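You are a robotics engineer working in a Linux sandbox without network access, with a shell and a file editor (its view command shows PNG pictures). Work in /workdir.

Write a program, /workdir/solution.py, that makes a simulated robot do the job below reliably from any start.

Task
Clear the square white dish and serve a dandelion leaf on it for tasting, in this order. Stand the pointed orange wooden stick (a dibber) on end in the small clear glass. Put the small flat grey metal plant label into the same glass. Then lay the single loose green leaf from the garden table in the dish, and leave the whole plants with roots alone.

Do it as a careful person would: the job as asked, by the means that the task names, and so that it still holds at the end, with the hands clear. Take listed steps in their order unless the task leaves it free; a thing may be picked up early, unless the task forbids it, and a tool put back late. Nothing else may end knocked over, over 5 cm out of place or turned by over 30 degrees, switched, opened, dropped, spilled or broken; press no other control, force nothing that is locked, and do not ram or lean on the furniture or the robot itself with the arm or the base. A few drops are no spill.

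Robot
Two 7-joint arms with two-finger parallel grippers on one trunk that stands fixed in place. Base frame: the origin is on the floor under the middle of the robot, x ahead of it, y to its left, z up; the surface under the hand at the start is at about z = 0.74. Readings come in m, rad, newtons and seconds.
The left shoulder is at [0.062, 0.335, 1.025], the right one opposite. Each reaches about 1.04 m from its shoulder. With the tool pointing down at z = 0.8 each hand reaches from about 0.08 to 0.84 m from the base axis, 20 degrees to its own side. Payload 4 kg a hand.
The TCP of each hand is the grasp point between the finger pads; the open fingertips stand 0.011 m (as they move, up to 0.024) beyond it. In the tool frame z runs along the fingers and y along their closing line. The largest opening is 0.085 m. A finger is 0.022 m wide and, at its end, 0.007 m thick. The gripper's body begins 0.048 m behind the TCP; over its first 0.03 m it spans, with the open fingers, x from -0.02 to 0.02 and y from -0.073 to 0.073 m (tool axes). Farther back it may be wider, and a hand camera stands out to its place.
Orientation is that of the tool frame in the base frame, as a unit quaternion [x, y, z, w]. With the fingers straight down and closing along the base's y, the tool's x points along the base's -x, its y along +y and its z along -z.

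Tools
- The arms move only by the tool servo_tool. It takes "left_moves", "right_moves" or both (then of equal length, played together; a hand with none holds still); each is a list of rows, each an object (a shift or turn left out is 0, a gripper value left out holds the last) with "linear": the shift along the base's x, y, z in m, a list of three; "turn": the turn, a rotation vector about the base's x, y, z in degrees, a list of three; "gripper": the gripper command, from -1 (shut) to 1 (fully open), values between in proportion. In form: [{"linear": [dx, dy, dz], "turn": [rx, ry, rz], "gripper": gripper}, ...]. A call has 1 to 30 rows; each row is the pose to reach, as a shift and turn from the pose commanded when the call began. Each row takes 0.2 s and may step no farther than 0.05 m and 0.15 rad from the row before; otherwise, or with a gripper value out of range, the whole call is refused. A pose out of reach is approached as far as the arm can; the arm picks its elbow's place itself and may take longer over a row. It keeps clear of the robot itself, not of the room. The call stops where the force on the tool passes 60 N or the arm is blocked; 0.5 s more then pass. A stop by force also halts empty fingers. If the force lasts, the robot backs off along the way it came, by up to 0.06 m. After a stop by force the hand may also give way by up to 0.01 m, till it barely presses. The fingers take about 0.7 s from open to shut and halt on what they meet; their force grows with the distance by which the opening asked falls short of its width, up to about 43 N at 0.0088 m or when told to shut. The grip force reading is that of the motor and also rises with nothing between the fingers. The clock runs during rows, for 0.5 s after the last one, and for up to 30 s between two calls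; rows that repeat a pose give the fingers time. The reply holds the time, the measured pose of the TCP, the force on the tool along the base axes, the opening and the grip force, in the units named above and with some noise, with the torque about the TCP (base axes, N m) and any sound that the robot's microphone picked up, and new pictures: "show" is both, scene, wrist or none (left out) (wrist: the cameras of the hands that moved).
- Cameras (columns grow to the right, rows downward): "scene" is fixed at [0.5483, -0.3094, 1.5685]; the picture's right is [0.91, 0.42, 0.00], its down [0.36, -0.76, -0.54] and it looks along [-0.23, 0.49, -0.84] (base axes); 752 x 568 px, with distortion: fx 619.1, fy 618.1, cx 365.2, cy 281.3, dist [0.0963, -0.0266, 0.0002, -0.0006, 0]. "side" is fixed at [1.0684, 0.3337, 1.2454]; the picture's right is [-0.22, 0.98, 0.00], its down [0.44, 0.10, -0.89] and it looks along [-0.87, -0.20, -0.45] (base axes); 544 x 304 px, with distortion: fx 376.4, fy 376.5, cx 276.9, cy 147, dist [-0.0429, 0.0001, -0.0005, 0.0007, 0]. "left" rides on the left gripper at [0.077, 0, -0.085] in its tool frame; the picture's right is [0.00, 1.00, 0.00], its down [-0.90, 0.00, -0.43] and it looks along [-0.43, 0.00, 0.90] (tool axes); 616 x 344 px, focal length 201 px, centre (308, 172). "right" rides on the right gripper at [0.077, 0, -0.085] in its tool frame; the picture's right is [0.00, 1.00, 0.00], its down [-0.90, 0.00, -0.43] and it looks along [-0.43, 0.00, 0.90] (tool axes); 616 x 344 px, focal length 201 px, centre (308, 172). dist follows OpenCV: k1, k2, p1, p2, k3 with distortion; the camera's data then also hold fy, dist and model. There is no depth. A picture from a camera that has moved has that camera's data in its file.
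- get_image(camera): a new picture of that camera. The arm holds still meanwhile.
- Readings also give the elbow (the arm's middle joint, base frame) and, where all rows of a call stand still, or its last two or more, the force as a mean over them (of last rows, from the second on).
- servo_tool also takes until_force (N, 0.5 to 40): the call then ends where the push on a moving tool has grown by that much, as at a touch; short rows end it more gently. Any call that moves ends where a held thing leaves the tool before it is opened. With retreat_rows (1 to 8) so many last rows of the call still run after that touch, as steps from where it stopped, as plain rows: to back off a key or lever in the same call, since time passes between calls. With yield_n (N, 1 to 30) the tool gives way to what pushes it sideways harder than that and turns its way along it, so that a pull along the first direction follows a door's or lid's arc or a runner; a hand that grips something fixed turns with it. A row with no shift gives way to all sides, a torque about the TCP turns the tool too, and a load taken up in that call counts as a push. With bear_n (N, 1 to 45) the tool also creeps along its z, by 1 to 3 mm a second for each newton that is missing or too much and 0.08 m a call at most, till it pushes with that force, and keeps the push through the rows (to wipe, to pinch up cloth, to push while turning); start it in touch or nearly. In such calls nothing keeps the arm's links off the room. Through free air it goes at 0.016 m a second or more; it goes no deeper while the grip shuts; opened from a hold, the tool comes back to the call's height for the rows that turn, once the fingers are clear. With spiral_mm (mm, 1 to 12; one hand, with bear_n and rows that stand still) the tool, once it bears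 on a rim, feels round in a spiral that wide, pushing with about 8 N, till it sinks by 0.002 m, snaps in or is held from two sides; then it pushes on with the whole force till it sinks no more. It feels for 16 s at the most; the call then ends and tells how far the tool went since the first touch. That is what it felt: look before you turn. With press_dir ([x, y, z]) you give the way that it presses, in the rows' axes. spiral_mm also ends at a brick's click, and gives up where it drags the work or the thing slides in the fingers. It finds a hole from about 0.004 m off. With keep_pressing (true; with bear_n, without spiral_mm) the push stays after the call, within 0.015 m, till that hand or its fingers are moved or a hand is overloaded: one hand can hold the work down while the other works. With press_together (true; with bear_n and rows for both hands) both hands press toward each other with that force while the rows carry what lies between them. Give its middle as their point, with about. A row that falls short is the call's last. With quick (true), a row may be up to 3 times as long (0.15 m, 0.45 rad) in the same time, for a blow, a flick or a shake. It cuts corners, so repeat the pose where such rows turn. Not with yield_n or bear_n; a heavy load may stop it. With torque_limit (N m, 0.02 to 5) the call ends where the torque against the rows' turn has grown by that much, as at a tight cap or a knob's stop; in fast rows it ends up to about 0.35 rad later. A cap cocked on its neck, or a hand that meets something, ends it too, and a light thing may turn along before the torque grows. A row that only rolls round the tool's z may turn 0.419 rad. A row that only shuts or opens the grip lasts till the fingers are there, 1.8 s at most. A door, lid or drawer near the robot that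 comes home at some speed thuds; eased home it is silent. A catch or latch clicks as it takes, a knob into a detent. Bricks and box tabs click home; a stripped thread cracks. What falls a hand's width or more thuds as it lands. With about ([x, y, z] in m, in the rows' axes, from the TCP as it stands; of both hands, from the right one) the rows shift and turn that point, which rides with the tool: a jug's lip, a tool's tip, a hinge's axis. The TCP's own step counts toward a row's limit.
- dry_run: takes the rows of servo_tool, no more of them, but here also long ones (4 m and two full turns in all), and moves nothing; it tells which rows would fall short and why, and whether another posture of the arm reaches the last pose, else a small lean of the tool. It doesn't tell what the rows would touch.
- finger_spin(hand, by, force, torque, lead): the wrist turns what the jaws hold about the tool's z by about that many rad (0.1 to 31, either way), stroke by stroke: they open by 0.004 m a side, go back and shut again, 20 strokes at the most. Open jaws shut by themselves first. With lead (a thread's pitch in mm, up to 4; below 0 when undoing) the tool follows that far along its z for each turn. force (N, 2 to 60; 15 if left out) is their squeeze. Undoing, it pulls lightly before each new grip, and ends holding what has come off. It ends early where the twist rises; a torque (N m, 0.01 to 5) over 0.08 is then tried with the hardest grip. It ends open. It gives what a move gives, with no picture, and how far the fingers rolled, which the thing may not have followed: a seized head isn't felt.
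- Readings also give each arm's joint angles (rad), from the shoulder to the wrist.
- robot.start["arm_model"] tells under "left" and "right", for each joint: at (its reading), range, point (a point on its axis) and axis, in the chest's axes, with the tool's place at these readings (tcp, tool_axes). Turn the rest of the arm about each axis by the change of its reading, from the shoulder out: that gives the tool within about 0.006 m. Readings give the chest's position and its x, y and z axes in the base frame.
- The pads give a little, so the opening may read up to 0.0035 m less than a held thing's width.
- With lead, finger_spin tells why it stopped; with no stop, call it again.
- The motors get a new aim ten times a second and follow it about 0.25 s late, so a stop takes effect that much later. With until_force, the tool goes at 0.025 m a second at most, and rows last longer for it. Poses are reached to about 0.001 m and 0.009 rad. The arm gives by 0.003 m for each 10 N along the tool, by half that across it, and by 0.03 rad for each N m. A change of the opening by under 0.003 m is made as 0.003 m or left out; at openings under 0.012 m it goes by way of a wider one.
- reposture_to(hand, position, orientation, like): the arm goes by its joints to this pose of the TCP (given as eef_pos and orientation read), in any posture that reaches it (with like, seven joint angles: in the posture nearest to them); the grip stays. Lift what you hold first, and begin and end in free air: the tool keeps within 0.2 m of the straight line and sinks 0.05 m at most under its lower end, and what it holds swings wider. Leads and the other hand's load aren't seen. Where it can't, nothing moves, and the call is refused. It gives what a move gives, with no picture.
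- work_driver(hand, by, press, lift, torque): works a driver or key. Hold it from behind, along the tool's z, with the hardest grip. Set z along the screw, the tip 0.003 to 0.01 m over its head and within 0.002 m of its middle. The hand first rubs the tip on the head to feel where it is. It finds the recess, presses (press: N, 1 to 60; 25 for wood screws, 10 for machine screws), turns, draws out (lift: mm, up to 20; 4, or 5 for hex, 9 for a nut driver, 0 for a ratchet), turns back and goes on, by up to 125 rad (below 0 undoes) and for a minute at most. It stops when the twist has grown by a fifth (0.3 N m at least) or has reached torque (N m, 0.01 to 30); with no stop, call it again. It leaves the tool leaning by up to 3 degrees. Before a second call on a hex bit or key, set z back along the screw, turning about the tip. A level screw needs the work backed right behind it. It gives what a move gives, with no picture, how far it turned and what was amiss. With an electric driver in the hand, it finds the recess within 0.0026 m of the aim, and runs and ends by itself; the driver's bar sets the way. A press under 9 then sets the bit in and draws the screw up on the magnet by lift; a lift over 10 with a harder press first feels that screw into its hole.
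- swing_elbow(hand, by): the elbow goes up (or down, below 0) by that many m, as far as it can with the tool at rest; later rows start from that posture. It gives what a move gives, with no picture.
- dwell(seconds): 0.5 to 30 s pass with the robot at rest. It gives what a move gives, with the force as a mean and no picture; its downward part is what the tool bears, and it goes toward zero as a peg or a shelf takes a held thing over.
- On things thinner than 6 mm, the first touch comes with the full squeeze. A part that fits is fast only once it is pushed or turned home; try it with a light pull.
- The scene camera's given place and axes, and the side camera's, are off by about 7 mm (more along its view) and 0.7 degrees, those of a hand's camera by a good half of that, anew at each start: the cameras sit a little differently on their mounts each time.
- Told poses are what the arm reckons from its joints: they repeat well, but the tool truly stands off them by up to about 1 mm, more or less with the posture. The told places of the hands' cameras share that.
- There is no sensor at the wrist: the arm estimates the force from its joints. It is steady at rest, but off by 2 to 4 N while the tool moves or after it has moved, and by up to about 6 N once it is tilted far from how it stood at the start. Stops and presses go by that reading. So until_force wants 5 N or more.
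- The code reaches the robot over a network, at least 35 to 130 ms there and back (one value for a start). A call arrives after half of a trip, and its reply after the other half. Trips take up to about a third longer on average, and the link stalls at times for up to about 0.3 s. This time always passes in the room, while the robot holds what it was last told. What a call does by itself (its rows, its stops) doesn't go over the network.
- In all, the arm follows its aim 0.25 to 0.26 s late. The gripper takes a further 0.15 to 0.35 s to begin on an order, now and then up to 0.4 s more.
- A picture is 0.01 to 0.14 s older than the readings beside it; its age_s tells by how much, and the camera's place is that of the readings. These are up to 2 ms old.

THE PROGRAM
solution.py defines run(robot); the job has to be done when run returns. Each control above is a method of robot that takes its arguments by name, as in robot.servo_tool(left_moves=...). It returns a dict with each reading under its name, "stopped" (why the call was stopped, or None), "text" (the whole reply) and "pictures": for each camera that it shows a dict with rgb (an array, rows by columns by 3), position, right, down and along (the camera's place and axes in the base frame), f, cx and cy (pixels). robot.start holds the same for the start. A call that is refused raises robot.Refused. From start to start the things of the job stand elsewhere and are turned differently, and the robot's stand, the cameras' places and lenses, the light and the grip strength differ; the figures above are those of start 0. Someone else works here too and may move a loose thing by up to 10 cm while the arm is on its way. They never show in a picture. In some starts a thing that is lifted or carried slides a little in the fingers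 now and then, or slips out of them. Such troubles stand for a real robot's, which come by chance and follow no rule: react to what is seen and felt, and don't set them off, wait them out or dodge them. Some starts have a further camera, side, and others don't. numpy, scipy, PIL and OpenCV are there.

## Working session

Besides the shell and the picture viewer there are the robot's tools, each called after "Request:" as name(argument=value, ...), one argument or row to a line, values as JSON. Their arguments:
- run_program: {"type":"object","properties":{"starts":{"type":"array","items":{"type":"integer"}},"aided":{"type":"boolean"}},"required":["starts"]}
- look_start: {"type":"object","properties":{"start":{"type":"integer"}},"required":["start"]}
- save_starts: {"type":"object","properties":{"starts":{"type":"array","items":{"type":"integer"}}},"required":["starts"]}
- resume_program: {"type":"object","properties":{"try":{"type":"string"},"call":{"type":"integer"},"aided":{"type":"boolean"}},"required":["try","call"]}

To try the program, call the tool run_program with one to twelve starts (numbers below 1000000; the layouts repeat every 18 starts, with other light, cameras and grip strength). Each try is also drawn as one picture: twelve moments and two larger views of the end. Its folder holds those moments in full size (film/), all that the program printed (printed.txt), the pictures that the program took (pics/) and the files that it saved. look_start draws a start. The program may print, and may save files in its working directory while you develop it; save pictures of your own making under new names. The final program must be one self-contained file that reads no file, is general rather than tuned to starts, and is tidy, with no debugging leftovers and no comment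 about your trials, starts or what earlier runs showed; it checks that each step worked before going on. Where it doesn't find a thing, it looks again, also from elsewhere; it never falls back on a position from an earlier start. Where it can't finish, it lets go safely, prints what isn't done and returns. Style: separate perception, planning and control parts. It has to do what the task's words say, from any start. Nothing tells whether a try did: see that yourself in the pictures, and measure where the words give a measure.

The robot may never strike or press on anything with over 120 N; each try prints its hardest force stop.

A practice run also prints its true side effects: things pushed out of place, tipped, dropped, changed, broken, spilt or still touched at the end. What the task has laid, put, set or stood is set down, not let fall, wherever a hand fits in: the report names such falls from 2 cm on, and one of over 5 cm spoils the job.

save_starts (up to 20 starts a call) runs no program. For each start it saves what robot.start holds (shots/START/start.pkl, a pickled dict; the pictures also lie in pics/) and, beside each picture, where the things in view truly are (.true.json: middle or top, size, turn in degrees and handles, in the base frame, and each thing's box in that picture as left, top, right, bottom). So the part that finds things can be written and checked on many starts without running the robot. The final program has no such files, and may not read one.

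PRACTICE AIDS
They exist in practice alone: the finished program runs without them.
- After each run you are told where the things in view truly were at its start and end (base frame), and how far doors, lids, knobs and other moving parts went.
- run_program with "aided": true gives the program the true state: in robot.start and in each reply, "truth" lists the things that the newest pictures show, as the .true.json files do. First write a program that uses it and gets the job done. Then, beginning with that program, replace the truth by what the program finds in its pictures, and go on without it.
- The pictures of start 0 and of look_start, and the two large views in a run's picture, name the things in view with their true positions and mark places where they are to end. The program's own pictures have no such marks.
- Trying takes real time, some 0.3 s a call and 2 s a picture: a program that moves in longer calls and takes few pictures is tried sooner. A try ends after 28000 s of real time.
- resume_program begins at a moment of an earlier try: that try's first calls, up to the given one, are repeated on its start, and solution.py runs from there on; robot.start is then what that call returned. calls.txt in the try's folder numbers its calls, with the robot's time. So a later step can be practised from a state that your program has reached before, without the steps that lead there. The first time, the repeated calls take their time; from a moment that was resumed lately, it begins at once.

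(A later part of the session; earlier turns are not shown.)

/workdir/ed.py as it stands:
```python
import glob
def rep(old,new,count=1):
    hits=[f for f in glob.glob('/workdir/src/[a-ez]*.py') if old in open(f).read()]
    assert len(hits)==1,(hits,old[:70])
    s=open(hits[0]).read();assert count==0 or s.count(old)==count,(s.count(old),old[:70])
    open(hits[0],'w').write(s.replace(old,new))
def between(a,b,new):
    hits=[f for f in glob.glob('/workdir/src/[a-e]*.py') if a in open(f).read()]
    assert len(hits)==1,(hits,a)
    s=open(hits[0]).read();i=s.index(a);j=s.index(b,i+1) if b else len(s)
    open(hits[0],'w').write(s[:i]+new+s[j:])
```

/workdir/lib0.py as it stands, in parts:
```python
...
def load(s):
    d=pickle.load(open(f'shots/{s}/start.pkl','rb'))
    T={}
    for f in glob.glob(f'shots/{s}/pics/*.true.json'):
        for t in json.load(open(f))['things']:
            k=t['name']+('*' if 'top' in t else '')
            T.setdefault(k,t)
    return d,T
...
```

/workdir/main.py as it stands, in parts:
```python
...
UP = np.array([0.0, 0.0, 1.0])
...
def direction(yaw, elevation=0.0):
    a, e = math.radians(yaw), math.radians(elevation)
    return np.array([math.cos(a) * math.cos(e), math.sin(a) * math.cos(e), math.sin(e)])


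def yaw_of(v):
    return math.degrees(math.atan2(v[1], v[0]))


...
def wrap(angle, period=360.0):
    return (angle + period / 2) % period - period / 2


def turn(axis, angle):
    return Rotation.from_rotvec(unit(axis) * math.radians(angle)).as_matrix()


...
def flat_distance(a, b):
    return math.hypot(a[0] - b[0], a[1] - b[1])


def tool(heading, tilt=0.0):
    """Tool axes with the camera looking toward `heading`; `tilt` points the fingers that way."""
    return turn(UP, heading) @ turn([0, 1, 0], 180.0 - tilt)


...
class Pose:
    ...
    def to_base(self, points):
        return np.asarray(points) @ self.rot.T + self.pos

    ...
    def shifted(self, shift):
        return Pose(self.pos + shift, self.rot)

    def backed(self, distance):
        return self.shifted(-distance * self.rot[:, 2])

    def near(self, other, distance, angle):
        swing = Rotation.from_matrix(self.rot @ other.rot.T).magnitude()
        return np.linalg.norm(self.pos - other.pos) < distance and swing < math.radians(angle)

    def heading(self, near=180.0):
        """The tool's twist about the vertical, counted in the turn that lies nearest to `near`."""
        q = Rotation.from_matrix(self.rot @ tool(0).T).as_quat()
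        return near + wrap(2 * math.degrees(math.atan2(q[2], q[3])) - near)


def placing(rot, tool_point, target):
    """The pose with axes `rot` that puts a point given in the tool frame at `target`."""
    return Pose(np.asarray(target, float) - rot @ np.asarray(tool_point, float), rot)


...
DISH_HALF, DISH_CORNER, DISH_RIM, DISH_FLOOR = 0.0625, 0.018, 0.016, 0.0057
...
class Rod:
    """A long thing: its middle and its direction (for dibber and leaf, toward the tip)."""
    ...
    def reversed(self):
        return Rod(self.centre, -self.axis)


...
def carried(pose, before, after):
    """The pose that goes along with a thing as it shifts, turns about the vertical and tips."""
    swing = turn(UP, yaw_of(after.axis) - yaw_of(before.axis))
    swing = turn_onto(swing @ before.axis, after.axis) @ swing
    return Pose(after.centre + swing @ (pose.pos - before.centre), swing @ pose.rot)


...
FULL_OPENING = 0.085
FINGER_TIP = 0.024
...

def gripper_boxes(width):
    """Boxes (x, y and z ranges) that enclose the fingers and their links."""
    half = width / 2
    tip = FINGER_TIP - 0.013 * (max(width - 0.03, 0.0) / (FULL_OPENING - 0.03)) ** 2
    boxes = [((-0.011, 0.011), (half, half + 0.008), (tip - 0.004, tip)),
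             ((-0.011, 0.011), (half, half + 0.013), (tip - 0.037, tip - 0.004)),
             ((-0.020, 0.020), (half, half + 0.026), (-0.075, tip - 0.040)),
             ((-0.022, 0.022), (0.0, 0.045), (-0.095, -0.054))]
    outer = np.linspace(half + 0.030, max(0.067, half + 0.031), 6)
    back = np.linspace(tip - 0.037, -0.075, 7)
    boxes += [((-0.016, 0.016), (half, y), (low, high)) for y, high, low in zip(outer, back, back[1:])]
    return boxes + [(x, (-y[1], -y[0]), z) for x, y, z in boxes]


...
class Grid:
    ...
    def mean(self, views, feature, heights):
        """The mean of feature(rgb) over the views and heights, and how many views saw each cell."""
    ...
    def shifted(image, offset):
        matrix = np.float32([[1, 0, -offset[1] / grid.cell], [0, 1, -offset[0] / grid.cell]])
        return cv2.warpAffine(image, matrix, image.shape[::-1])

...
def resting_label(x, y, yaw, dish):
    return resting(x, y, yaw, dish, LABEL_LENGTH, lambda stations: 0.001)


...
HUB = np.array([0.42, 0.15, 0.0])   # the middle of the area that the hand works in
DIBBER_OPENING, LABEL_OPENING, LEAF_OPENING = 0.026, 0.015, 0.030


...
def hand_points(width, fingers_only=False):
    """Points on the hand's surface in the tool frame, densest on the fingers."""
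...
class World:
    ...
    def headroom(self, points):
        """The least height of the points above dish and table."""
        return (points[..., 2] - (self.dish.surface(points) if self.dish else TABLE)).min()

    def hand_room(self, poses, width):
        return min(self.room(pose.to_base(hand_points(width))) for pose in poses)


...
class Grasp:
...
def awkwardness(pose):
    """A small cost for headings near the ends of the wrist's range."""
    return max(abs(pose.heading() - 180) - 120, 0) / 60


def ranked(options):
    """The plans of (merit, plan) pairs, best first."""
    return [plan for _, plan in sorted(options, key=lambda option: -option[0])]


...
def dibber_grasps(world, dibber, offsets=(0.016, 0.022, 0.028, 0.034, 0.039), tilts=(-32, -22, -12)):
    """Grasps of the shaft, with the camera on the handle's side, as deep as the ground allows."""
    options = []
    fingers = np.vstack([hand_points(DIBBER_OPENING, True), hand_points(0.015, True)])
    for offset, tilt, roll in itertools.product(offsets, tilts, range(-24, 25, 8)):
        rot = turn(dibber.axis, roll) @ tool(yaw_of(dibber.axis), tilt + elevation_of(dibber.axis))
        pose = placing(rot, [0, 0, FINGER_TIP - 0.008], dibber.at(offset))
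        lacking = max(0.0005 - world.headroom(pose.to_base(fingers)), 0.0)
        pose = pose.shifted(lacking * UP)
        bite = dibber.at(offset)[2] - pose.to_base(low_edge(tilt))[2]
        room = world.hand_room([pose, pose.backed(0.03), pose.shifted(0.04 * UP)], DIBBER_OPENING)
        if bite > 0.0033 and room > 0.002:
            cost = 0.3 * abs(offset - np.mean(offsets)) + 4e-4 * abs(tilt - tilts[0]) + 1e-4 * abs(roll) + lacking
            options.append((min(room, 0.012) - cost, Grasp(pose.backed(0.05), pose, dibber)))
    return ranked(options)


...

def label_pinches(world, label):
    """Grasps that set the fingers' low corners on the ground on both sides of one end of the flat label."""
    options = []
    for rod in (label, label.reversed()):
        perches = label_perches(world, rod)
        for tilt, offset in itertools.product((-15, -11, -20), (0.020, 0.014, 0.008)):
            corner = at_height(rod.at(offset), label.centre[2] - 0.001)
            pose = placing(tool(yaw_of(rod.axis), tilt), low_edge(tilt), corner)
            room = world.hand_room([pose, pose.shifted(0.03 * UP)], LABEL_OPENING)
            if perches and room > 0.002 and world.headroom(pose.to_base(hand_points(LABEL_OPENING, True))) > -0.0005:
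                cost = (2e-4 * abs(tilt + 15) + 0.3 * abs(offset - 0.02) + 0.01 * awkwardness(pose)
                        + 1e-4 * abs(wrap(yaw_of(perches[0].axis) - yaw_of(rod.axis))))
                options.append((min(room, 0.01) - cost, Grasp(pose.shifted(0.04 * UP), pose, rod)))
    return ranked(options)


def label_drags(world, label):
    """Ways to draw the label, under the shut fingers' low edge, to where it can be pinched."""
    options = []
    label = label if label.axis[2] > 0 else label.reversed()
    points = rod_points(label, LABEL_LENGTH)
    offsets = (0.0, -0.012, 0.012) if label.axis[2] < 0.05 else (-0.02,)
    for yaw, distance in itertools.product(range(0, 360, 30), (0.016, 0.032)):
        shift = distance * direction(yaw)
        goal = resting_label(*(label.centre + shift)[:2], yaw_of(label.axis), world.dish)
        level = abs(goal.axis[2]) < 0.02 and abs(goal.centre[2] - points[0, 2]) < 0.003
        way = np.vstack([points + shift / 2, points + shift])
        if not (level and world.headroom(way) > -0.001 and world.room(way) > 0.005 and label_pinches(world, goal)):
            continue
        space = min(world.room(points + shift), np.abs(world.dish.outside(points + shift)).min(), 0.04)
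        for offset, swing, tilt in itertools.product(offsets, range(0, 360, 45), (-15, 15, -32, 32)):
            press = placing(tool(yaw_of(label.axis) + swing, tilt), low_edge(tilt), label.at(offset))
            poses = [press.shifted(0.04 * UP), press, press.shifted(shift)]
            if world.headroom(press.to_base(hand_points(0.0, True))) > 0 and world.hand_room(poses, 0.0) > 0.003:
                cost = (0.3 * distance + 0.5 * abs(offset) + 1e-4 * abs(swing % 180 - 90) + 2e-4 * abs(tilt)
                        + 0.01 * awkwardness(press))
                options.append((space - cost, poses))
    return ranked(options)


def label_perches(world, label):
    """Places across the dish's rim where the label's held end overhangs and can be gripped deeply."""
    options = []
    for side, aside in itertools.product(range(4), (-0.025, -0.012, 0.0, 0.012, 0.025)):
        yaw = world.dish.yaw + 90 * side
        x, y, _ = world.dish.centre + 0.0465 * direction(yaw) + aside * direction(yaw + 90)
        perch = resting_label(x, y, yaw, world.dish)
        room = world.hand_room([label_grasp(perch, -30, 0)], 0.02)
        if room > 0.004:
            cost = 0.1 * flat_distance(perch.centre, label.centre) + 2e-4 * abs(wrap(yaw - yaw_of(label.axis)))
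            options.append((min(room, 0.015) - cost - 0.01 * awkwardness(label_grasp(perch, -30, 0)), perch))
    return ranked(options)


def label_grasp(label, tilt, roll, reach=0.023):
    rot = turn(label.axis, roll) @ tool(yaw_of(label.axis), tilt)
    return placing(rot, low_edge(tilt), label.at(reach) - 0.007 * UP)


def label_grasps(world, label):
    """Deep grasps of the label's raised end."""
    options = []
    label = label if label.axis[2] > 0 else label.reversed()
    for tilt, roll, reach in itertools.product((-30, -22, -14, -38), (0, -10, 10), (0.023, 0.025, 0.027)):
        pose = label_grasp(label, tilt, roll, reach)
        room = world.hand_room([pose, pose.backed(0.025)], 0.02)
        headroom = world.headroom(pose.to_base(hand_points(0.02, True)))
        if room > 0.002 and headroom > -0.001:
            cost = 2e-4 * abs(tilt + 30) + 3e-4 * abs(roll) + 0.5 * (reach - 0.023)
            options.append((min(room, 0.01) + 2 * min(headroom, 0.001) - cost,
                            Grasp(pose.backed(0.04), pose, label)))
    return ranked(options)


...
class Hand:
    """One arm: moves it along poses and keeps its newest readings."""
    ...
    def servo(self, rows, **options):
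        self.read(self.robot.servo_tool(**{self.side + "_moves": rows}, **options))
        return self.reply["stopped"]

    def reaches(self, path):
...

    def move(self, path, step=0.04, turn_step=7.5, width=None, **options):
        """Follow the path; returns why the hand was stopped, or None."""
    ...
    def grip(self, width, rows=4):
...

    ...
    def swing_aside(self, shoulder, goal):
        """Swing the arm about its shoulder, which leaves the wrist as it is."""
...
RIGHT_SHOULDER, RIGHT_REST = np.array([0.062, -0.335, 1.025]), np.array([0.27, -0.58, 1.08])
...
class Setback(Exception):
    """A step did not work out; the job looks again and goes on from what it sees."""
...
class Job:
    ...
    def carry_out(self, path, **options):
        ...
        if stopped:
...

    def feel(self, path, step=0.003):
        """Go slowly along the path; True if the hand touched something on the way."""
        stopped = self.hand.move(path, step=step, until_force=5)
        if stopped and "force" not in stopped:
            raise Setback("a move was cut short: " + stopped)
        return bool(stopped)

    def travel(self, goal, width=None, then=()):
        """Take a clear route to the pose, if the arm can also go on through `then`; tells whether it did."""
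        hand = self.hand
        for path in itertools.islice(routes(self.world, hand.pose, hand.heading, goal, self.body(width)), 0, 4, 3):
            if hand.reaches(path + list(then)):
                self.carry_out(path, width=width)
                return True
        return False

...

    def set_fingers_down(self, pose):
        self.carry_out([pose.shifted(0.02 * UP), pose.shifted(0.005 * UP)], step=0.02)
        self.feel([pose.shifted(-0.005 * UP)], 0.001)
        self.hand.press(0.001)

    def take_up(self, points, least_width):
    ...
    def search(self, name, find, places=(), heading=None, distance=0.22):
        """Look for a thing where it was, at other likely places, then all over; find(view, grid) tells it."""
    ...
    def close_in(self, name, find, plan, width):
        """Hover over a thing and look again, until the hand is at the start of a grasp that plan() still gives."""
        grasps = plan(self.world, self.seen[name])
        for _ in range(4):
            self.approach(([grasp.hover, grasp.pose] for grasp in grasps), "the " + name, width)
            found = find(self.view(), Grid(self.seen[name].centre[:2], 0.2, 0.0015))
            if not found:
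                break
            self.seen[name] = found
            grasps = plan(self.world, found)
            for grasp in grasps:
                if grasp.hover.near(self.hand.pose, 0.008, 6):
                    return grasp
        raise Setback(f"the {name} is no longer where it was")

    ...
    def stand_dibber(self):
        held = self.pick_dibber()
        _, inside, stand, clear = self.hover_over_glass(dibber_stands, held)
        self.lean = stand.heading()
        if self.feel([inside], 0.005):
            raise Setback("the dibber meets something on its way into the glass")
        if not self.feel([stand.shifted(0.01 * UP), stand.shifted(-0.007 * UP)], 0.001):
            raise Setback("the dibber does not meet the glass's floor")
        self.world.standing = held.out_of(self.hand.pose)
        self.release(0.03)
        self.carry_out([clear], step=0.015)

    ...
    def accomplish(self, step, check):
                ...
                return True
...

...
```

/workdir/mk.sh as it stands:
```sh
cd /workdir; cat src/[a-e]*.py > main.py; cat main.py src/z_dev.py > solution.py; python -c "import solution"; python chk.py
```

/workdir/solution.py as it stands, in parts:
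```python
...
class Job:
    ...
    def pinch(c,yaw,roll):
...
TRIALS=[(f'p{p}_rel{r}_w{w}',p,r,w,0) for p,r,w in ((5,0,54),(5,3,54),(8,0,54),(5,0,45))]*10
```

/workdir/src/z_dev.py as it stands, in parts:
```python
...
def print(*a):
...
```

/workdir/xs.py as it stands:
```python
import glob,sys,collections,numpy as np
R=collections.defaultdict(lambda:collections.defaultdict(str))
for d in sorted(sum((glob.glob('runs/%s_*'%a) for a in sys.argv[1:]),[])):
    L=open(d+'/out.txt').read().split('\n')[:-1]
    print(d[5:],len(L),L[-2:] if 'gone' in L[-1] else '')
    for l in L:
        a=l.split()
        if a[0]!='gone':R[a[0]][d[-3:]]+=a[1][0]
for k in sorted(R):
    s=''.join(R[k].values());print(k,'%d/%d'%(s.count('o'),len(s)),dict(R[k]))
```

```bash
cd /workdir; for f in xp1 xp2 xp3 xp4; do echo "=== $f"; cat $f.py | cut -c1-200 | head -48; done; ls runs | head -60 | tr '\n' ' '
```

```text
=== xp1

def run(robot):
    import random
    job=Job(robot);hand=job.hand;out=open('out.txt','w')
    Hand(robot, "right").swing_aside(RIGHT_SHOULDER, RIGHT_REST)
    job.accomplish(job.survey, lambda: job.world.glass)
    job.accomplish(job.stand_dibber, job.dibber_is_in)
    lab=job.search("label", job.find_label, [job.world.dish.centre], 170)
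    def truth():
        r=robot.servo_tool(left_moves=[{}],show='wrist');hand.read(r)
        t=[t for t in r['truth'] if t['name']=='zinc plant label' and 'top' not in t]
        return t[0] if t else None
    def pinch(c,yaw,tilt,off,z=0.740):
        return placing(tool(yaw,tilt),low_edge(tilt),at_height(Rod(c,direction(yaw)).at(off),z))
    t=truth();c1=np.array(t['centre']);c0=c1+[0.01,0.135,0]
    for _ in range(4):
        t=truth();p=pinch(np.array(t['centre']),158,-15,0.012,0.7457)
        job.travel(p.shifted(0.04*UP),0.015);job.set_fingers_down(p)
        if job.squeeze_label() and not hand.move([hand.pose.shifted(0.004*UP),hand.pose.shifted(0.03*UP),pinch(c0,158,-15,0.012).shifted(0.035*UP),pinch(c0,158,-15,0.012).shifted(0.003*UP)],step=0.012
        hand.grip(0.016,1);hand.move([hand.pose.shifted(0.04*UP)],step=0.02)
    hand.grip(0.016,1);hand.move([hand.pose.shifted(0.03*UP)],step=0.02)
    trials=list(TRIALS);random.Random(int(1e4*robot.start['left_eef_pos'][0])).shuffle(trials)
    for name,tilt,off,press,widths in trials:
        t=truth()
        if not t or t['centre'][2]<0.739: print('gone',t and t['centre'],file=out);break
        yaw=158+wrap(t['yaw']-158,180)
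        pose=pinch(np.array(t['centre']),yaw,tilt,off)
        hand.move([pose.shifted(0.012*UP),pose.shifted(0.004*UP)],width=0.016,step=0.02)
        job.feel([pose.shifted(-0.005 * UP)], 0.001);zt=hand.pose.pos[2]
        if press:hand.press(press*0.001)
        z0=hand.pose.pos[2];o=[];res='ok'
        for w in widths:
            hand.grip(w*0.001,1);o.append('%.1f/%.0f'%(hand.width*1e3,hand.squeeze))
        o.append('rise %.1f'%((hand.pose.pos[2]-z0)*1e3))
        back=pinch(c0,158,tilt,off).shifted(0.0025*UP)
        if hand.width<0.008:res='RIDE'
        else:
            st=hand.move([hand.pose.shifted(0.004*UP),back.shifted(0.012*UP),back],step=0.008)
            if st or hand.width<0.008:res='SLIP'
        print(name,res,'zt %.1f z0 %.1f'%((zt-pose.pos[2])*1e3,(z0-pose.pos[2])*1e3),*o,t['centre'][2],file=out,flush=True)
        hand.grip(0.016,1);hand.move([hand.pose.shifted(0.025*UP)],step=0.025)
=== xp2

def run(robot):
    import random
    job=Job(robot);hand=job.hand;out=open('out.txt','w')
    Hand(robot, "right").swing_aside(RIGHT_SHOULDER, RIGHT_REST)
    job.accomplish(job.survey, lambda: job.world.glass)
    job.accomplish(job.stand_dibber, job.dibber_is_in)
    lab=job.search("label", job.find_label, [job.world.dish.centre], 170)
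    def truth():
        r=robot.servo_tool(left_moves=[{}],show='wrist');hand.read(r)
        t=[t for t in r['truth'] if t['name']=='zinc plant label' and 'top' not in t]
        return t[0] if t else None
    def pinch(c,yaw,tilt,off,z=0.7457):
        return placing(tool(yaw,tilt),low_edge(tilt),at_height(Rod(c,direction(yaw)).at(off),z))
    t=truth();c0=np.array(t['centre'])+0.004*direction(68)
    job.travel(pinch(c0,158,-15,0.002).shifted(0.04*UP),0.015)
    trials=list(TRIALS);random.Random(int(1e4*robot.start['left_eef_pos'][0])).shuffle(trials)
    for name,tilt,off,press,widths in trials:
        t=truth()
        if not t or t['centre'][2]<0.745: print('gone',t and t['centre'],file=out);break
        yaw=158+wrap(t['yaw']-158,180)
        pose=pinch(np.array(t['centre']),yaw,tilt,off)
        hand.move([pose.shifted(0.012*UP),pose.shifted(0.004*UP)],width=0.016,step=0.02)
        job.feel([pose.shifted(-0.005 * UP)], 0.001);zt=hand.pose.pos[2]
        if press:hand.press(press*0.001)
        z0=hand.pose.pos[2];o=[];res='ok'
        for w in widths:
            hand.grip(w*0.001,1);o.append('%.1f/%.0f'%(hand.width*1e3,hand.squeeze))
        o.append('rise %.1f'%((hand.pose.pos[2]-z0)*1e3))
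        back=pinch(c0,158,tilt,off).shifted(0.0025*UP)
        if hand.width<0.008:res='RIDE'
        else:
            st=hand.move([hand.pose.shifted(0.004*UP),back.shifted(0.012*UP),back],step=0.008)
            if st or hand.width<0.008:res='SLIP'
        print(name,res,'zt %.1f z0 %.1f'%((zt-pose.pos[2])*1e3,(z0-pose.pos[2])*1e3),*o,t['centre'][2],file=out,flush=True)
        hand.grip(0.016,1);hand.move([hand.pose.shifted(0.025*UP)],step=0.025)
=== xp3

def run(robot):
    import random
    job=Job(robot);hand=job.hand;out=open('out.txt','w')
    Hand(robot, "right").swing_aside(RIGHT_SHOULDER, RIGHT_REST)
    job.accomplish(job.survey, lambda: job.world.glass)
    job.accomplish(job.stand_dibber, job.dibber_is_in)
    lab=job.search("label", job.find_label, [job.world.dish.centre], 170)
    def truth():
        r=robot.servo_tool(left_moves=[{}],show='wrist');hand.read(r)
        t=[t for t in r['truth'] if t['name']=='zinc plant label' and 'top' not in t]
        return t[0] if t else None
    def pinch(c,yaw,tilt,off,z=0.740):
        return placing(tool(yaw,tilt),low_edge(tilt),at_height(Rod(c,direction(yaw)).at(off),z))
    t=truth();c1=np.array(t['centre']);c0=c1+[0.01,0.135,0]
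    for _ in range(4):
        t=truth();p=pinch(np.array(t['centre']),158,-15,0.02,0.7457)
        job.travel(p.shifted(0.04*UP),0.015);job.set_fingers_down(p)
        if job.squeeze_label() and not hand.move([hand.pose.shifted(0.004*UP),hand.pose.shifted(0.03*UP),pinch(c0,158,-15,0.02).shifted(0.035*UP),pinch(c0,158,-15,0.02).shifted(0.003*UP)],step=0.012):
        hand.grip(0.016,1);hand.move([hand.pose.shifted(0.04*UP)],step=0.02)
    hand.grip(0.016,1);hand.move([hand.pose.shifted(0.03*UP)],step=0.02)
    dish=job.world.dish;dc=np.array([t for t in hand.reply.get('truth',[]) if t['name']=='square dish'][0]['centre']) if 0 else dish.centre
    hand.move([hand.pose.shifted(0.03*UP)],width=0.0)
    for b in (-0.02,-0.01,0.0,0.015,0.03):
        o=[]
        for a in (-0.025,-0.005,0.01,0.025,0.04):
            p=placing(tool(161,-15),low_edge(-15),at_height(dc+a*direction(161)+b*direction(71),0.7457))
            hand.move([Pose(at_height(p.pos,hand.pose.pos[2]),p.rot),p.shifted(0.004*UP)],step=0.02)
            job.feel([p.shifted(-0.005*UP)],0.001)
            o.append('%.1f'%(1e3*(hand.pose.to_base(low_edge(-15))[2]-0.7457)))
            hand.move([hand.pose.shifted(0.008*UP)])
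        print('map',b,*o)
    hand.move([hand.pose.shifted(0.03*UP),pinch(c0,158,-20,0).shifted(0.04*UP)],width=0.016)
    trials=list(TRIALS);random.Random(int(1e4*robot.start['left_eef_pos'][0])).shuffle(trials)
    for name,tilt,off,press,widths,roll in trials:
        t=truth()
        if not t or t['centre'][2]<0.739: print('gone',t and t['centre'],file=out);break
        yaw=158+wrap(t['yaw']-158,180)
        pose=pinch(np.array(t['centre']),yaw,tilt,off);pose=placing(turn(direction(yaw),roll)@pose.rot,low_edge(tilt),pose.to_base(low_edge(tilt)))
        hand.move([pose.shifted(0.012*UP),pose.shifted(0.004*UP)],width=0.016,step=0.02)
        job.feel([pose.shifted(-0.005 * UP)], 0.001);zt=hand.pose.pos[2]
        if press:hand.press(press*0.001)
        z0=hand.pose.pos[2];o=[];res='ok'
        for w in widths:
            hand.grip(w*0.001,1);o.append('%.1f/%.0f'%(hand.width*1e3,hand.squeeze))
        o.append('rise %.1f roll %.1f'%((hand.pose.pos[2]-z0)*1e3,57.3*hand.pose.rot[2,1]))
        back=pinch(c0,158,tilt,off).shifted(0.0025*UP)
        if hand.width<0.008:res='RIDE'
=== xp4

def run(robot):
    import random
    job=Job(robot);hand=job.hand;out=open('out.txt','w')
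    Hand(robot, "right").swing_aside(RIGHT_SHOULDER, RIGHT_REST)
    job.accomplish(job.survey, lambda: job.world.glass)
    job.accomplish(job.stand_dibber, job.dibber_is_in)
    lab=job.search("label", job.find_label, [job.world.dish.centre], 170)
    def truth():
        r=robot.servo_tool(left_moves=[{}],show='wrist');hand.read(r)
        t=[t for t in r['truth'] if t['name']=='zinc plant label' and 'top' not in t]
        return t[0] if t else None
    def pinch(c,yaw,tilt,off,z=0.740):
        return placing(tool(yaw,tilt),low_edge(tilt),at_height(Rod(c,direction(yaw)).at(off),z))
    t=truth();c1=np.array(t['centre']);c0=c1+[-0.02,0.15,0]
    for _ in range(4):
        t=truth();p=pinch(np.array(t['centre']),158,-15,0.02,0.7457)
        job.travel(p.shifted(0.04*UP),0.015);job.set_fingers_down(p)
        if job.squeeze_label() and not hand.move([hand.pose.shifted(0.004*UP),hand.pose.shifted(0.03*UP),pinch(c0,158,-15,0.02).shifted(0.035*UP),pinch(c0,158,-15,0.02).shifted(0.003*UP)],step=0.012):
        hand.grip(0.016,1);hand.move([hand.pose.shifted(0.04*UP)],step=0.02)
    hand.grip(0.016,1);hand.move([hand.pose.shifted(0.03*UP)],step=0.02)
    trials=list(TRIALS);random.Random(int(1e4*robot.start['left_eef_pos'][0])).shuffle(trials)
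    for name,tilt,off,press,widths,roll in trials:
        t=truth()
        if not t or t['centre'][2]<0.739: print('gone',t and t['centre'],file=out);break
        yaw=158+wrap(t['yaw']-158,180)
        pose=pinch(np.array(t['centre']),yaw,tilt,off);pose=placing(turn(direction(yaw),roll)@pose.rot,low_edge(tilt),pose.to_base(low_edge(tilt)))
        hand.move([pose.shifted(0.012*UP),pose.shifted(0.004*UP)],width=0.016,step=0.02)
        job.feel([pose.shifted(-0.005 * UP)], 0.001);zt=hand.pose.pos[2]
        if press:hand.press(press*0.001)
        z0=hand.pose.pos[2];o=['fz %.0f'%hand.reply['left_contact_force'][2]];res='ok'
        for w in widths:
            hand.grip(w*0.001,1);o.append('%.1f/%.0f'%(hand.width*1e3,hand.squeeze))
        o.append('rise %.1f roll %.1f'%((hand.pose.pos[2]-z0)*1e3,57.3*hand.pose.rot[2,1]))
        back=pinch(c0,158,tilt,off).shifted(0.0025*UP)
        if hand.width<0.008:res='RIDE'
        else:
            st=hand.move([hand.pose.shifted((0.004+0.001*press)*UP),back.shifted((0.012+0.001*press)*UP)],step=0.008) or hand.move([back],step=0.008)
            if st or hand.width<0.008:res='SLIP'
        print(name,res,'zt %.1f z0 %.1f'%((zt-pose.pos[2])*1e3,(z0-pose.pos[2])*1e3),*o,t['centre'][2],file=out,flush=True)
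        hand.move([hand.pose.shifted((0 if res=='ok' else 0.012)*UP)]);hand.grip(0.016,1);hand.move([hand.pose.shifted(0.025*UP)],step=0.025)
002_start0 003_start12 004_start12 005_start12 006_start12 007_start12 008_start12 009_start12 010_start12 011_start12 012_start12 013_start12 014_start18 014_start25 014_start27 015_start20 015_start21 015_start22 015_start28 015_start31 015_start32 015_start33 015_start34 016_start30 017_start30 018_start30 019_start30 020_start30 021_start36 021_start39 021_start41 021_start47 022_start36 022_start39 023_start37 023_start38 023_start40 023_start41 023_start43 023_start45 023_start47 023_start50 024_start43 025_start37 025_start38 025_start40 025_start41 025_start43 025_start50 026_start43 027_start109 027_start111 027_start113 027_start114 027_start116 027_start122 027_start123 027_start125 028_start108 028_start110 
```

```bash
cd /workdir; for r in 029 030 031 032 033 034 035; do echo == $r; grep -h "^TRIALS" runs/${r}_*/solution.py | head -1 | cut -c1-400; python xs.py $r 2>&1 | tail -12 | cut -c1-200; done; cat runs/03[23]_*/printed.txt | grep map
```

```text
== 029
TRIALS=[(22,0),(22,2),(22,-2),(22,3.5),(22,-3.5),(15,0),(15,1),(15,-1),(15,2),(15,-2),(15,2.5),(15,-2.5),(15,3),(15,-3),(15,4),(15,-4)]
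Traceback (most recent call last):
  File "/workdir/xs.py", line 4, in <module>
    L=open(d+'/out.txt').read().split('\n')[:-1]
      ~~~~^^^^^^^^^^^^^^
FileNotFoundError: [Errno 2] No such file or directory: 'runs/029_start117/out.txt'
== 030
TRIALS=[(f'{n}p{p}',15,-15,p,w) for n,w in (('direct',(7,)),('soft',(8.8,4.5)),('hard',(1,))) for p in (-0.6,0,1,2.5)]*3
directp-0.6 3/3 {'113': 'ooo'}
directp0 4/4 {'109': 'o', '111': 'oo', '117': 'o'}
directp1 4/5 {'111': 'Ro', '113': 'ooo'}
directp2.5 3/4 {'111': 'oo', '113': 'oR'}
hardp-0.6 0/2 {'113': 'RR'}
hardp0 4/5 {'111': 'oo', '113': 'Roo'}
hardp1 3/5 {'109': 'R', '111': 'Ro', '113': 'oo'}
hardp2.5 4/4 {'111': 'oo', '113': 'oo'}
softp-0.6 3/4 {'111': 'ooo', '117': 'R'}
softp0 3/4 {'111': 'oo', '113': 'oR'}
softp1 4/5 {'109': 'o', '111': 'o', '113': 'oo', '117': 'R'}
softp2.5 3/4 {'111': 'oR', '113': 'oo'}
== 031
TRIALS=[('t-15_hard',-15,0.02,8.8,3,5),('t-1_hard',-1,0.026,8.8,3,5),('t+10_hard',10,0.008,8.8,3,5),('t+10_hi_hard',10,0.008,8.8,9,5),('t-15_soft',-15,0.02,8.8,3,0),('t-1_soft',-1,0.026,8.8,3,0),('t-15mid_soft',-15,0.004,8.8,3,0)]*5
031_start109 35 
031_start111 35 
031_start116 35 
031_start117 13 ['t+10_hard MISS zt 0.2 z0 0.2 9.6/19 9.3/0 up1.2 t1 4.3/0', 'gone [0.518, 0.128, 0.741]']
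t+10_hard 5/18 {'109': 'MMoMM', '111': 'MoMoo', '116': 'MMMMo', '117': 'MMM'}
t+10_hi_hard 5/17 {'109': 'MMMMo', '111': 'MMMoo', '116': 'MoMMo', '117': 'MM'}
t-15_hard 4/15 {'109': 'SMooM', '111': 'MMoMM', '116': 'MMMoM'}
t-15_soft 4/17 {'109': 'SSSSS', '111': 'oMoSo', '116': 'SSSSo', '117': 'SS'}
t-15mid_soft 10/16 {'109': 'ooSoo', '111': 'ooooM', '116': 'SSoSS', '117': 'o'}
t-1_hard 0/18 {'109': 'MMMMM', '111': 'MMMMM', '116': 'MMMMM', '117': 'MMM'}
t-1_soft 0/16 {'109': 'SSSSM', '111': 'SMMMS', '116': 'SSMSS', '117': 'S'}
== 032
TRIALS=[(f't{t}_o{o}',t,o*0.001,1,(1,)) for t,o in ((-15,20),(-15,2),(-30,20),(-30,2),(-44,20),(-44,2),(-8,20))]*10
032_start112 70 
032_start117 7 ['t-44_o20 RIDE zt 0.4 z0 0.3 0.0/0 rise -0.2 0.741', 'gone [0.535, 0.415, 0.001]']
t-15_o2 11/11 {'112': 'oooooooooo', '117': 'o'}
t-15_o20 5/10 {'112': 'oSooSRSooS'}
t-30_o2 10/10 {'112': 'oooooooooo'}
t-30_o20 8/10 {'112': 'ooooRRoooo'}
t-44_o2 11/11 {'112': 'oooooooooo', '117': 'o'}
t-44_o20 11/13 {'112': 'oooooooooo', '117': 'oSR'}
t-8_o20 9/11 {'112': 'oooRoSoooo', '117': 'o'}
== 033
TRIALS=[(f't{t}_o{o}_w{w}',t,o*0.001,1,(w,)) for t,o,w in ((-15,2,1),(-25,1,1),(-15,2,7),(-25,1,7),(-20,6,1),(-20,-3,1))]*10
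033_start111 2 ['t-20_o6_w1 RIDE zt 0.4 z0 0.3 0.0/35 rise 0.6 0.747', 'gone [0.565, 0.121, 0.741]']
033_start113 4 ['t-15_o2_w7 RIDE zt 0.7 z0 0.7 7.6/1 rise 0.8 0.747', 'gone [0.515, 0.174, 0.741]']
t-15_o2_w1 1/1 {'113': 'o'}
t-15_o2_w7 0/1 {'113': 'R'}
t-20_o6_w1 0/1 {'111': 'R'}
t-25_o1_w1 1/1 {'113': 'o'}
== 034
TRIALS=[(f'roll{r}',-20,0.002,1,(6,),r) for r in (-3,-1.5,0,1.5,3)]*8
034_start111 32 ['roll-3 RIDE zt 0.9 z0 0.9 5.7/0 rise -0.3 roll -3.1 0.741', 'gone [0.749, 0.369, 0.001]']
034_start113 13 ['roll-1.5 SLIP zt 0.7 z0 0.6 9.2/20 rise 0.0 roll -1.6 0.741', 'gone [0.305, 0.371, 0.001]']
roll-1.5 1/8 {'111': 'SRRRS', '113': 'SoS'}
roll-3 0/8 {'111': 'RRRRRR', '113': 'RR'}
roll0 6/8 {'111': 'oooRoo', '113': 'So'}
roll1.5 1/9 {'111': 'RRRRRoR', '113': 'RS'}
roll3 0/10 {'111': 'RRRRRRR', '113': 'RRR'}
== 035
TRIALS=[(f't{t}_p{p}',t,0.002,p,(4,),r) for r in (-1.5,1.5) for t,p in ((-20,1),(-20,4),(-20,8),(-35,1),(-48,1),(-48,5),(20,1),(35,5))]*3
035_start112 3 ['t-20_p1 SLIP zt 0.4 z0 0.3 fz 4 9.2/18 rise -0.1 roll -1.5 0.741', 'gone [1.864, 1.116, 0.001]']
035_start117 3 ['t20_p1 SLIP zt 0.5 z0 0.5 fz 3 9.3/23 rise -0.1 roll 1.1 0.741', 'gone [0.385, -0.006, 0.001]']
t-20_p1 0/1 {'112': 'S'}
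t-20_p4 0/1 {'117': 'S'}
t-35_p1 0/1 {'112': 'S'}
t20_p1 0/1 {'117': 'S'}
```

```bash
cd /workdir; tail -14 runs/045_start117/calls.txt | cut -c1-400; python - <<'E'
import pickle
L=pickle.load(open('runs/036_start200/log.pkl','rb'))
for n,k,r in L[54:66]:
    print(n,{a:(b if a!='left_moves' else len(b)) for a,b in k.items()},r.get('left_eef_pos'),r.get('left_orientation'),r.get('left_contact_force'),r.get('left_torque'),r.get('left_width'))
print(L[60][2]['text'])
E
```

```text
194 305.6 s servo_tool
195 306.8 s servo_tool
196 307.6 s servo_tool
197 308.9 s servo_tool
198 310.9 s servo_tool
199 312.5 s servo_tool
200 313.9 s servo_tool
201 314.9 s servo_tool
202 315.9 s servo_tool
203 317.3 s servo_tool
204 318.4 s servo_tool
205 319.8 s servo_tool
206 321.0 s servo_tool
207 321.8 s servo_tool
servo_tool {'left_moves': 1, 'show': 'wrist'} [0.485, 0.1494, 0.8625] [0.992, -0.086, 0.09, 0.008] [-0.1, -0.1, -1.6] [-0.01, 0.0, -0.08] 0.0853
dry_run {'left_moves': 4} None None None None None
servo_tool {'left_moves': 7} [0.4974, 0.1276, 0.8119] [0.966, -0.193, 0.17, 0.033] [0.8, 0.6, -0.3] [0.02, 0.08, -0.18] 0.0148
servo_tool {'left_moves': 1, 'show': 'wrist'} [0.4975, 0.1276, 0.8122] [0.966, -0.192, 0.17, 0.033] [0.8, 0.6, -0.3] [0.02, 0.1, -0.18] 0.0148
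servo_tool {'left_moves': 4} [0.4957, 0.1269, 0.7768] [0.968, -0.181, 0.17, 0.031] [1.0, 0.0, 0.3] [0.08, 0.15, -0.17] 0.0148
servo_tool {'left_moves': 11, 'until_force': 5} [0.4967, 0.1264, 0.772] [0.968, -0.18, 0.17, 0.031] [0.7, 0.4, 0.8] [0.0, 0.12, -0.17] 0.0148
servo_tool {'left_moves': 2} [0.4968, 0.1263, 0.772] [0.968, -0.18, 0.171, 0.031] [1.1, 0.6, 2.9] [-0.04, 0.18, -0.2] 0.0148
servo_tool {'left_moves': 4} [0.4972, 0.1255, 0.7732] [0.968, -0.181, 0.171, 0.033] [-0.1, 0.7, 4.8] [-0.18, 0.09, -0.23] 0.006
servo_tool {'left_moves': 4} [0.4968, 0.1256, 0.7734] [0.968, -0.18, 0.17, 0.032] [0.7, 1.3, -0.4] [-0.11, 0.09, -0.24] 0.014
servo_tool {'left_moves': 4} [0.4966, 0.1263, 0.8116] [0.968, -0.18, 0.17, 0.032] [0.1, 0.5, -1.4] [-0.09, 0.02, -0.19] 0.014
dry_run {'left_moves': 3} None None None None None
servo_tool {'left_moves': 14} [0.4342, 0.4438, 0.9113] [0.921, -0.378, 0.082, 0.036] [-0.6, 1.2, -0.3] [-0.17, -0.09, -0.11] 0.0853
time: 116.2
left_eef_pos: [0.4968, 0.1263, 0.772]
left_orientation: [0.968, -0.18, 0.171, 0.031]
left_contact_force: [1.1, 0.6, 2.9]
left_torque: [-0.04, 0.18, -0.2]
left_width: 0.0148
left_grip_force: 0.2
left_joint angles: [0.482, 0.668, 0.04, 2.096, 0.168, 0.031, -0.251]
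left_elbow: [0.2941, 0.2139, 1.355]
right_eef_pos: [0.2699, -0.5798, 1.0799]
right_orientation: [0.722, 0.692, -0.001, -0.001]
right_contact_force: [-0.5, 1.4, -0.6]
right_torque: [-0.21, -0.06, -0.01]
right_width: 0.0853
right_grip_force: 0.1
right_joint angles: [-0.197, 0.03, 0.709, 1.726, -0.019, 1.395, 2.438]
right_elbow: [0.0748, -0.34, 1.4452]
left joints allow a turn about the tool's z of: [4.538, -4.363]
chest position: [-0.0, -0.0, 1.0248]
chest axes: [[1.0, 0.0, 0.0], [0.0, 1.0, 0.0], [0.0, 0.0, 1.0]]
```

```bash
cd /workdir; rm -rf src_bak3; cp -r src src_bak3; cat > e1.py <<'E'
from ed import *
# finger tip helper
rep('''def gripper_boxes(width):
    """Boxes (x, y and z ranges) that enclose the fingers and their links."""
    half = width / 2
    tip = FINGER_TIP - 0.013 * (max(width - 0.03, 0.0) / (FULL_OPENING - 0.03)) ** 2
''','''def finger_tip(width):
    """How far the fingertips stand beyond the TCP; they draw back as they open."""
    return FINGER_TIP - 0.013 * (max(width - 0.03, 0.0) / (FULL_OPENING - 0.03)) ** 2


def gripper_boxes(width):
    """Boxes (x, y and z ranges) that enclose the fingers and their links."""
    half, tip = width / 2, finger_tip(width)
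''')
rep('''DIBBER_OPENING, LABEL_OPENING, LEAF_OPENING = 0.026, 0.015, 0.030
''','''LEFT_SHOULDER, WRIST_LENGTH = np.array([0.062, 0.335, 1.025]), 0.31
DIBBER_OPENING, LABEL_OPENING, LEAF_OPENING = 0.026, 0.015, 0.030
LABEL_SPAN = 0.066   # the opening that takes in the label's length
''')
rep('''    """A small cost for headings near the ends of the wrist's range."""
    return max(abs(pose.heading() - 180) - 120, 0) / 60
''','''    """A cost for headings near the ends of the wrist's range, and for an elbow that is all but folded."""
    extension = np.linalg.norm(pose.backed(WRIST_LENGTH).pos - LEFT_SHOULDER)
    return max(abs(pose.heading() - 180) - 120, 0) / 60 + max(0.275 - extension, 0) / 0.03
''')
rep('''            cost = 0.3 * abs(offset - np.mean(offsets)) + 4e-4 * abs(tilt - tilts[0]) + 1e-4 * abs(roll) + lacking
''','''            cost = (0.3 * abs(offset - np.mean(offsets)) + 4e-4 * abs(tilt - tilts[0]) + 1e-4 * abs(roll) + lacking
                    + 0.008 * awkwardness(pose.backed(0.05)))
''')
rep('''            cost = 2e-4 * abs(tilt + 30) + 3e-4 * abs(roll) + 0.5 * (reach - 0.023)
''','''            cost = (2e-4 * abs(tilt + 30) + 3e-4 * abs(roll) + 0.5 * (reach - 0.023)
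                    + 0.008 * awkwardness(pose.backed(0.04)))
''')
between('def label_pinches(','def label_drags(','''def label_pinches(world, label):
    """Grasps from straight above that take the flat label by its two ends."""
    options = []
    for swing, aside in itertools.product((90, -90), (0.0, -0.005, 0.005)):
        pose = placing(tool(yaw_of(label.axis) + swing), [aside, 0, finger_tip(LABEL_SPAN)], label.centre - 0.001 * UP)
        room = world.hand_room([pose, pose.shifted(0.03 * UP)], LABEL_SPAN)
        if room > 0.003 and world.headroom(pose.to_base(hand_points(LABEL_SPAN + 0.004, True))) > -0.0005:
            cost = 0.5 * abs(aside) + 0.01 * awkwardness(pose) + 1e-5 * abs(pose.heading() - 180)
            options.append((min(room, 0.012) - cost, Grasp(pose.shifted(0.05 * UP), pose, label)))
    return ranked(options)


def rolled(pinch, angle):
    """The pinch with the finger on the tool's +y side raised by an angle and the other one lowered."""
    middle = [0, 0, finger_tip(LABEL_SPAN)]
    return placing(turn(np.cross(pinch.rot[:, 1], UP), angle) @ pinch.rot, middle, pinch.to_base(middle))


def ground_slope(presses):
    """The slope from one fingertip to the other, given poses in which each was pressed on the ground."""
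    reach = LABEL_SPAN / 2 + 0.005
    tips = [[0, side * reach, finger_tip(LABEL_SPAN)] for side in (-1, 1)]
    low, high = np.min([pose.to_base(tips)[:, 2] for pose in presses], 0)
    return math.degrees((high - low) / (2 * reach))


''')
between('def label_perches(','def label_grasp(','''def label_perches(world, grasp):
    """Ways to lay the pinched label across the dish's rim, where one end overhangs and can be gripped deeply."""
    options = []
    for side, aside in itertools.product(range(4), (-0.025, -0.012, 0.0, 0.012, 0.025)):
        yaw = world.dish.yaw + 90 * side
        middle = world.dish.centre + 0.0465 * direction(yaw) + aside * direction(yaw + 90)
        regrasp = label_grasp(resting_label(*middle[:2], yaw, world.dish), -30, 0)
        for label in (grasp.thing, grasp.thing.reversed()):
            lay = carried(grasp.pose, label, Rod(middle + (DISH_RIM + 0.004) * UP, direction(yaw)))
            poses = [lay.shifted(0.025 * UP), lay]
            room = min(world.hand_room([regrasp], 0.02), world.hand_room(poses, LABEL_SPAN))
            if room > 0.004:
                cost = (0.1 * flat_distance(middle, label.centre) + 2e-4 * abs(lay.heading() - grasp.pose.heading())
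                        + 0.003 * awkwardness(regrasp) + 0.01 * awkwardness(lay))
                options.append((min(room, 0.015) - cost, poses))
    return ranked(options)


''')
between('    def feel(self','    def travel(','''    def feel(self, path, step=0.003, beyond=0.0):
        """Go slowly along the path, and so far beyond it downward; True if the hand touched something.

        The force reading is rough, so a touch short of the path's end counts only if it comes twice.
        """
        hand, goal, earlier = self.hand, path[-1], None
        path = path[:-1] + [goal.shifted(-beyond * UP)]
        for _ in range(5):
            stopped = hand.move(path, step=step, until_force=5)
            if not stopped:
                return False
            if "force" not in stopped:
                raise Setback("a move was cut short: " + stopped)
            if hand.pose.pos[2] < goal.pos[2] + 0.002 or earlier and hand.pose.near(earlier, 0.0015, 5):
                break
            earlier, path = hand.pose, path[-1:]
        return True

''')
rep('''    def set_fingers_down(self, pose):
        self.carry_out([pose.shifted(0.02 * UP), pose.shifted(0.005 * UP)], step=0.02)
        self.feel([pose.shifted(-0.005 * UP)], 0.001)
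        self.hand.press(0.001)
''','''    def set_fingers_down(self, pose, press=0.001):
        """Lower the fingers to the ground; the arm gives, so each millimetre of press adds a few newtons."""
        clearances = [0.02, 0.005] if self.hand.pose.pos[2] > pose.pos[2] + 0.02 else [0.005]
        self.carry_out([pose.shifted(clearance * UP) for clearance in clearances], step=0.02)
        self.feel([pose], 0.001, beyond=0.005)
        self.hand.press(press)
''')
rep("self.feel([stand.shifted(0.01 * UP), stand.shifted(-0.007 * UP)], 0.001):","self.feel([stand.shifted(0.01 * UP), stand.shifted(0.002 * UP)], 0.001, beyond=0.009):")
rep("                if grasp.hover.near(self.hand.pose, 0.008, 6):\n","                if grasp.hover.near(self.hand.pose, 0.008, 6) and self.hand.reaches([grasp.pose]):\n")
E
python e1.py; sh mk.sh; cat > xq6.py <<'E'

def run(robot):
    import random
    job=Job(robot);hand=job.hand;out=open('out.txt','w');rnd=random.Random(int(1e4*robot.start['left_eef_pos'][0]))
    Hand(robot, "right").swing_aside(RIGHT_SHOULDER, RIGHT_REST)
    job.accomplish(job.survey, lambda: job.world.glass)
    job.accomplish(job.stand_dibber, job.dibber_is_in)
    lab=job.search("label", job.find_label, [job.world.dish.centre], 170)
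    c0=lab.centre-job.world.dish.centre;yaw0=yaw_of(lab.axis)
    def roll_of():return 57.3*hand.pose.rot[2,1]
    def fz():return hand.reply['left_contact_force'][2]
    trials=list(TRIALS);rnd.shuffle(trials)
    for name,mode,press,width in trials:
        try: grasp=job.close_in("label", job.find_label, label_pinches, LABEL_SPAN)
        except Setback as s: print('gone',s,file=out);break
        T={t['name']:t for t in hand.reply['truth'] if 'top' not in t};t=T.get('zinc plant label')
        e=(np.array(t['centre'])-grasp.thing.centre)@grasp.pose.rot*1e3 if t else np.zeros(3)
        o=['e %.1f %.1f %.1f h%.0f'%(e[0],e[1],wrap(t['yaw']-yaw_of(grasp.thing.axis),180) if t else 0,grasp.pose.heading())]
        P=[]
        for r in (-2.5,2.5):
            job.set_fingers_down(rolled(grasp.pose,r),0.004);P.append(hand.pose);o.append('%.1f/%.0f'%(roll_of(),fz()))
            hand.press(-0.007)
        s=ground_slope(P);o.append('S %.2f'%s)
        job.set_fingers_down(rolled(grasp.pose,s),press*0.001 if mode=='p' else 0.001)
        if hand.reply['stopped']:o.append('STOP '+hand.reply['stopped'][:60])
        kw={}
        if mode=='b':
            kw=dict(bear_n=press);hand.servo([{}]*3,keep_pressing=True,**kw)
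        z0=hand.pose.pos[2];o.append('| r %.1f fz %.0f'%(roll_of(),fz()));res='ok'
        for w in (width,width-3,width-6):
            st=hand.servo([{"gripper":2*w*0.001/FULL_OPENING-1}]*2,**kw);o.append('%.1f/%.0f'%(hand.width*1e3,hand.squeeze))
            if st:o.append('STOP '+st[:60])
            if hand.width<0.0582:break
        o.append('fz %.0f rise %.1f r %.1f'%(fz(),(hand.pose.pos[2]-z0)*1e3,roll_of()))
        back=carried(grasp.pose,grasp.thing,Rod(job.world.dish.centre+c0,direction(yaw_of(grasp.thing.axis)+wrap(yaw0-yaw_of(grasp.thing.axis),180)))).shifted(0.0045*UP)
        if hand.width<0.0562:
            res='RIDE';hand.press(-0.012)
        else:
            st=hand.servo([{'linear':[0,0,0.004*i]} for i in (1,2,3,4,4)])
            o.append('up %.1f/%.0f'%(hand.width*1e3,hand.squeeze))
            st=st or hand.move([back.shifted(0.015*UP),back.shifted(0.015*UP+0.02*direction(158)),back.shifted(0.015*UP),back],step=0.008)
            if st or hand.width<0.0562:res='SLIP'
        print(name,res,*o,file=out,flush=True)
        hand.grip(LABEL_SPAN,2);hand.move([hand.pose.shifted(0.03*UP)],step=0.025)
E
(cat main.py xq6.py; echo "TRIALS=[('p7','p',7,54),('p10','p',10,54),('b14','b',14,54)]*8") > solution.py; python -c "import solution"
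```

```text
unused: ['rolled', 'ground_slope'] []
long: []
```

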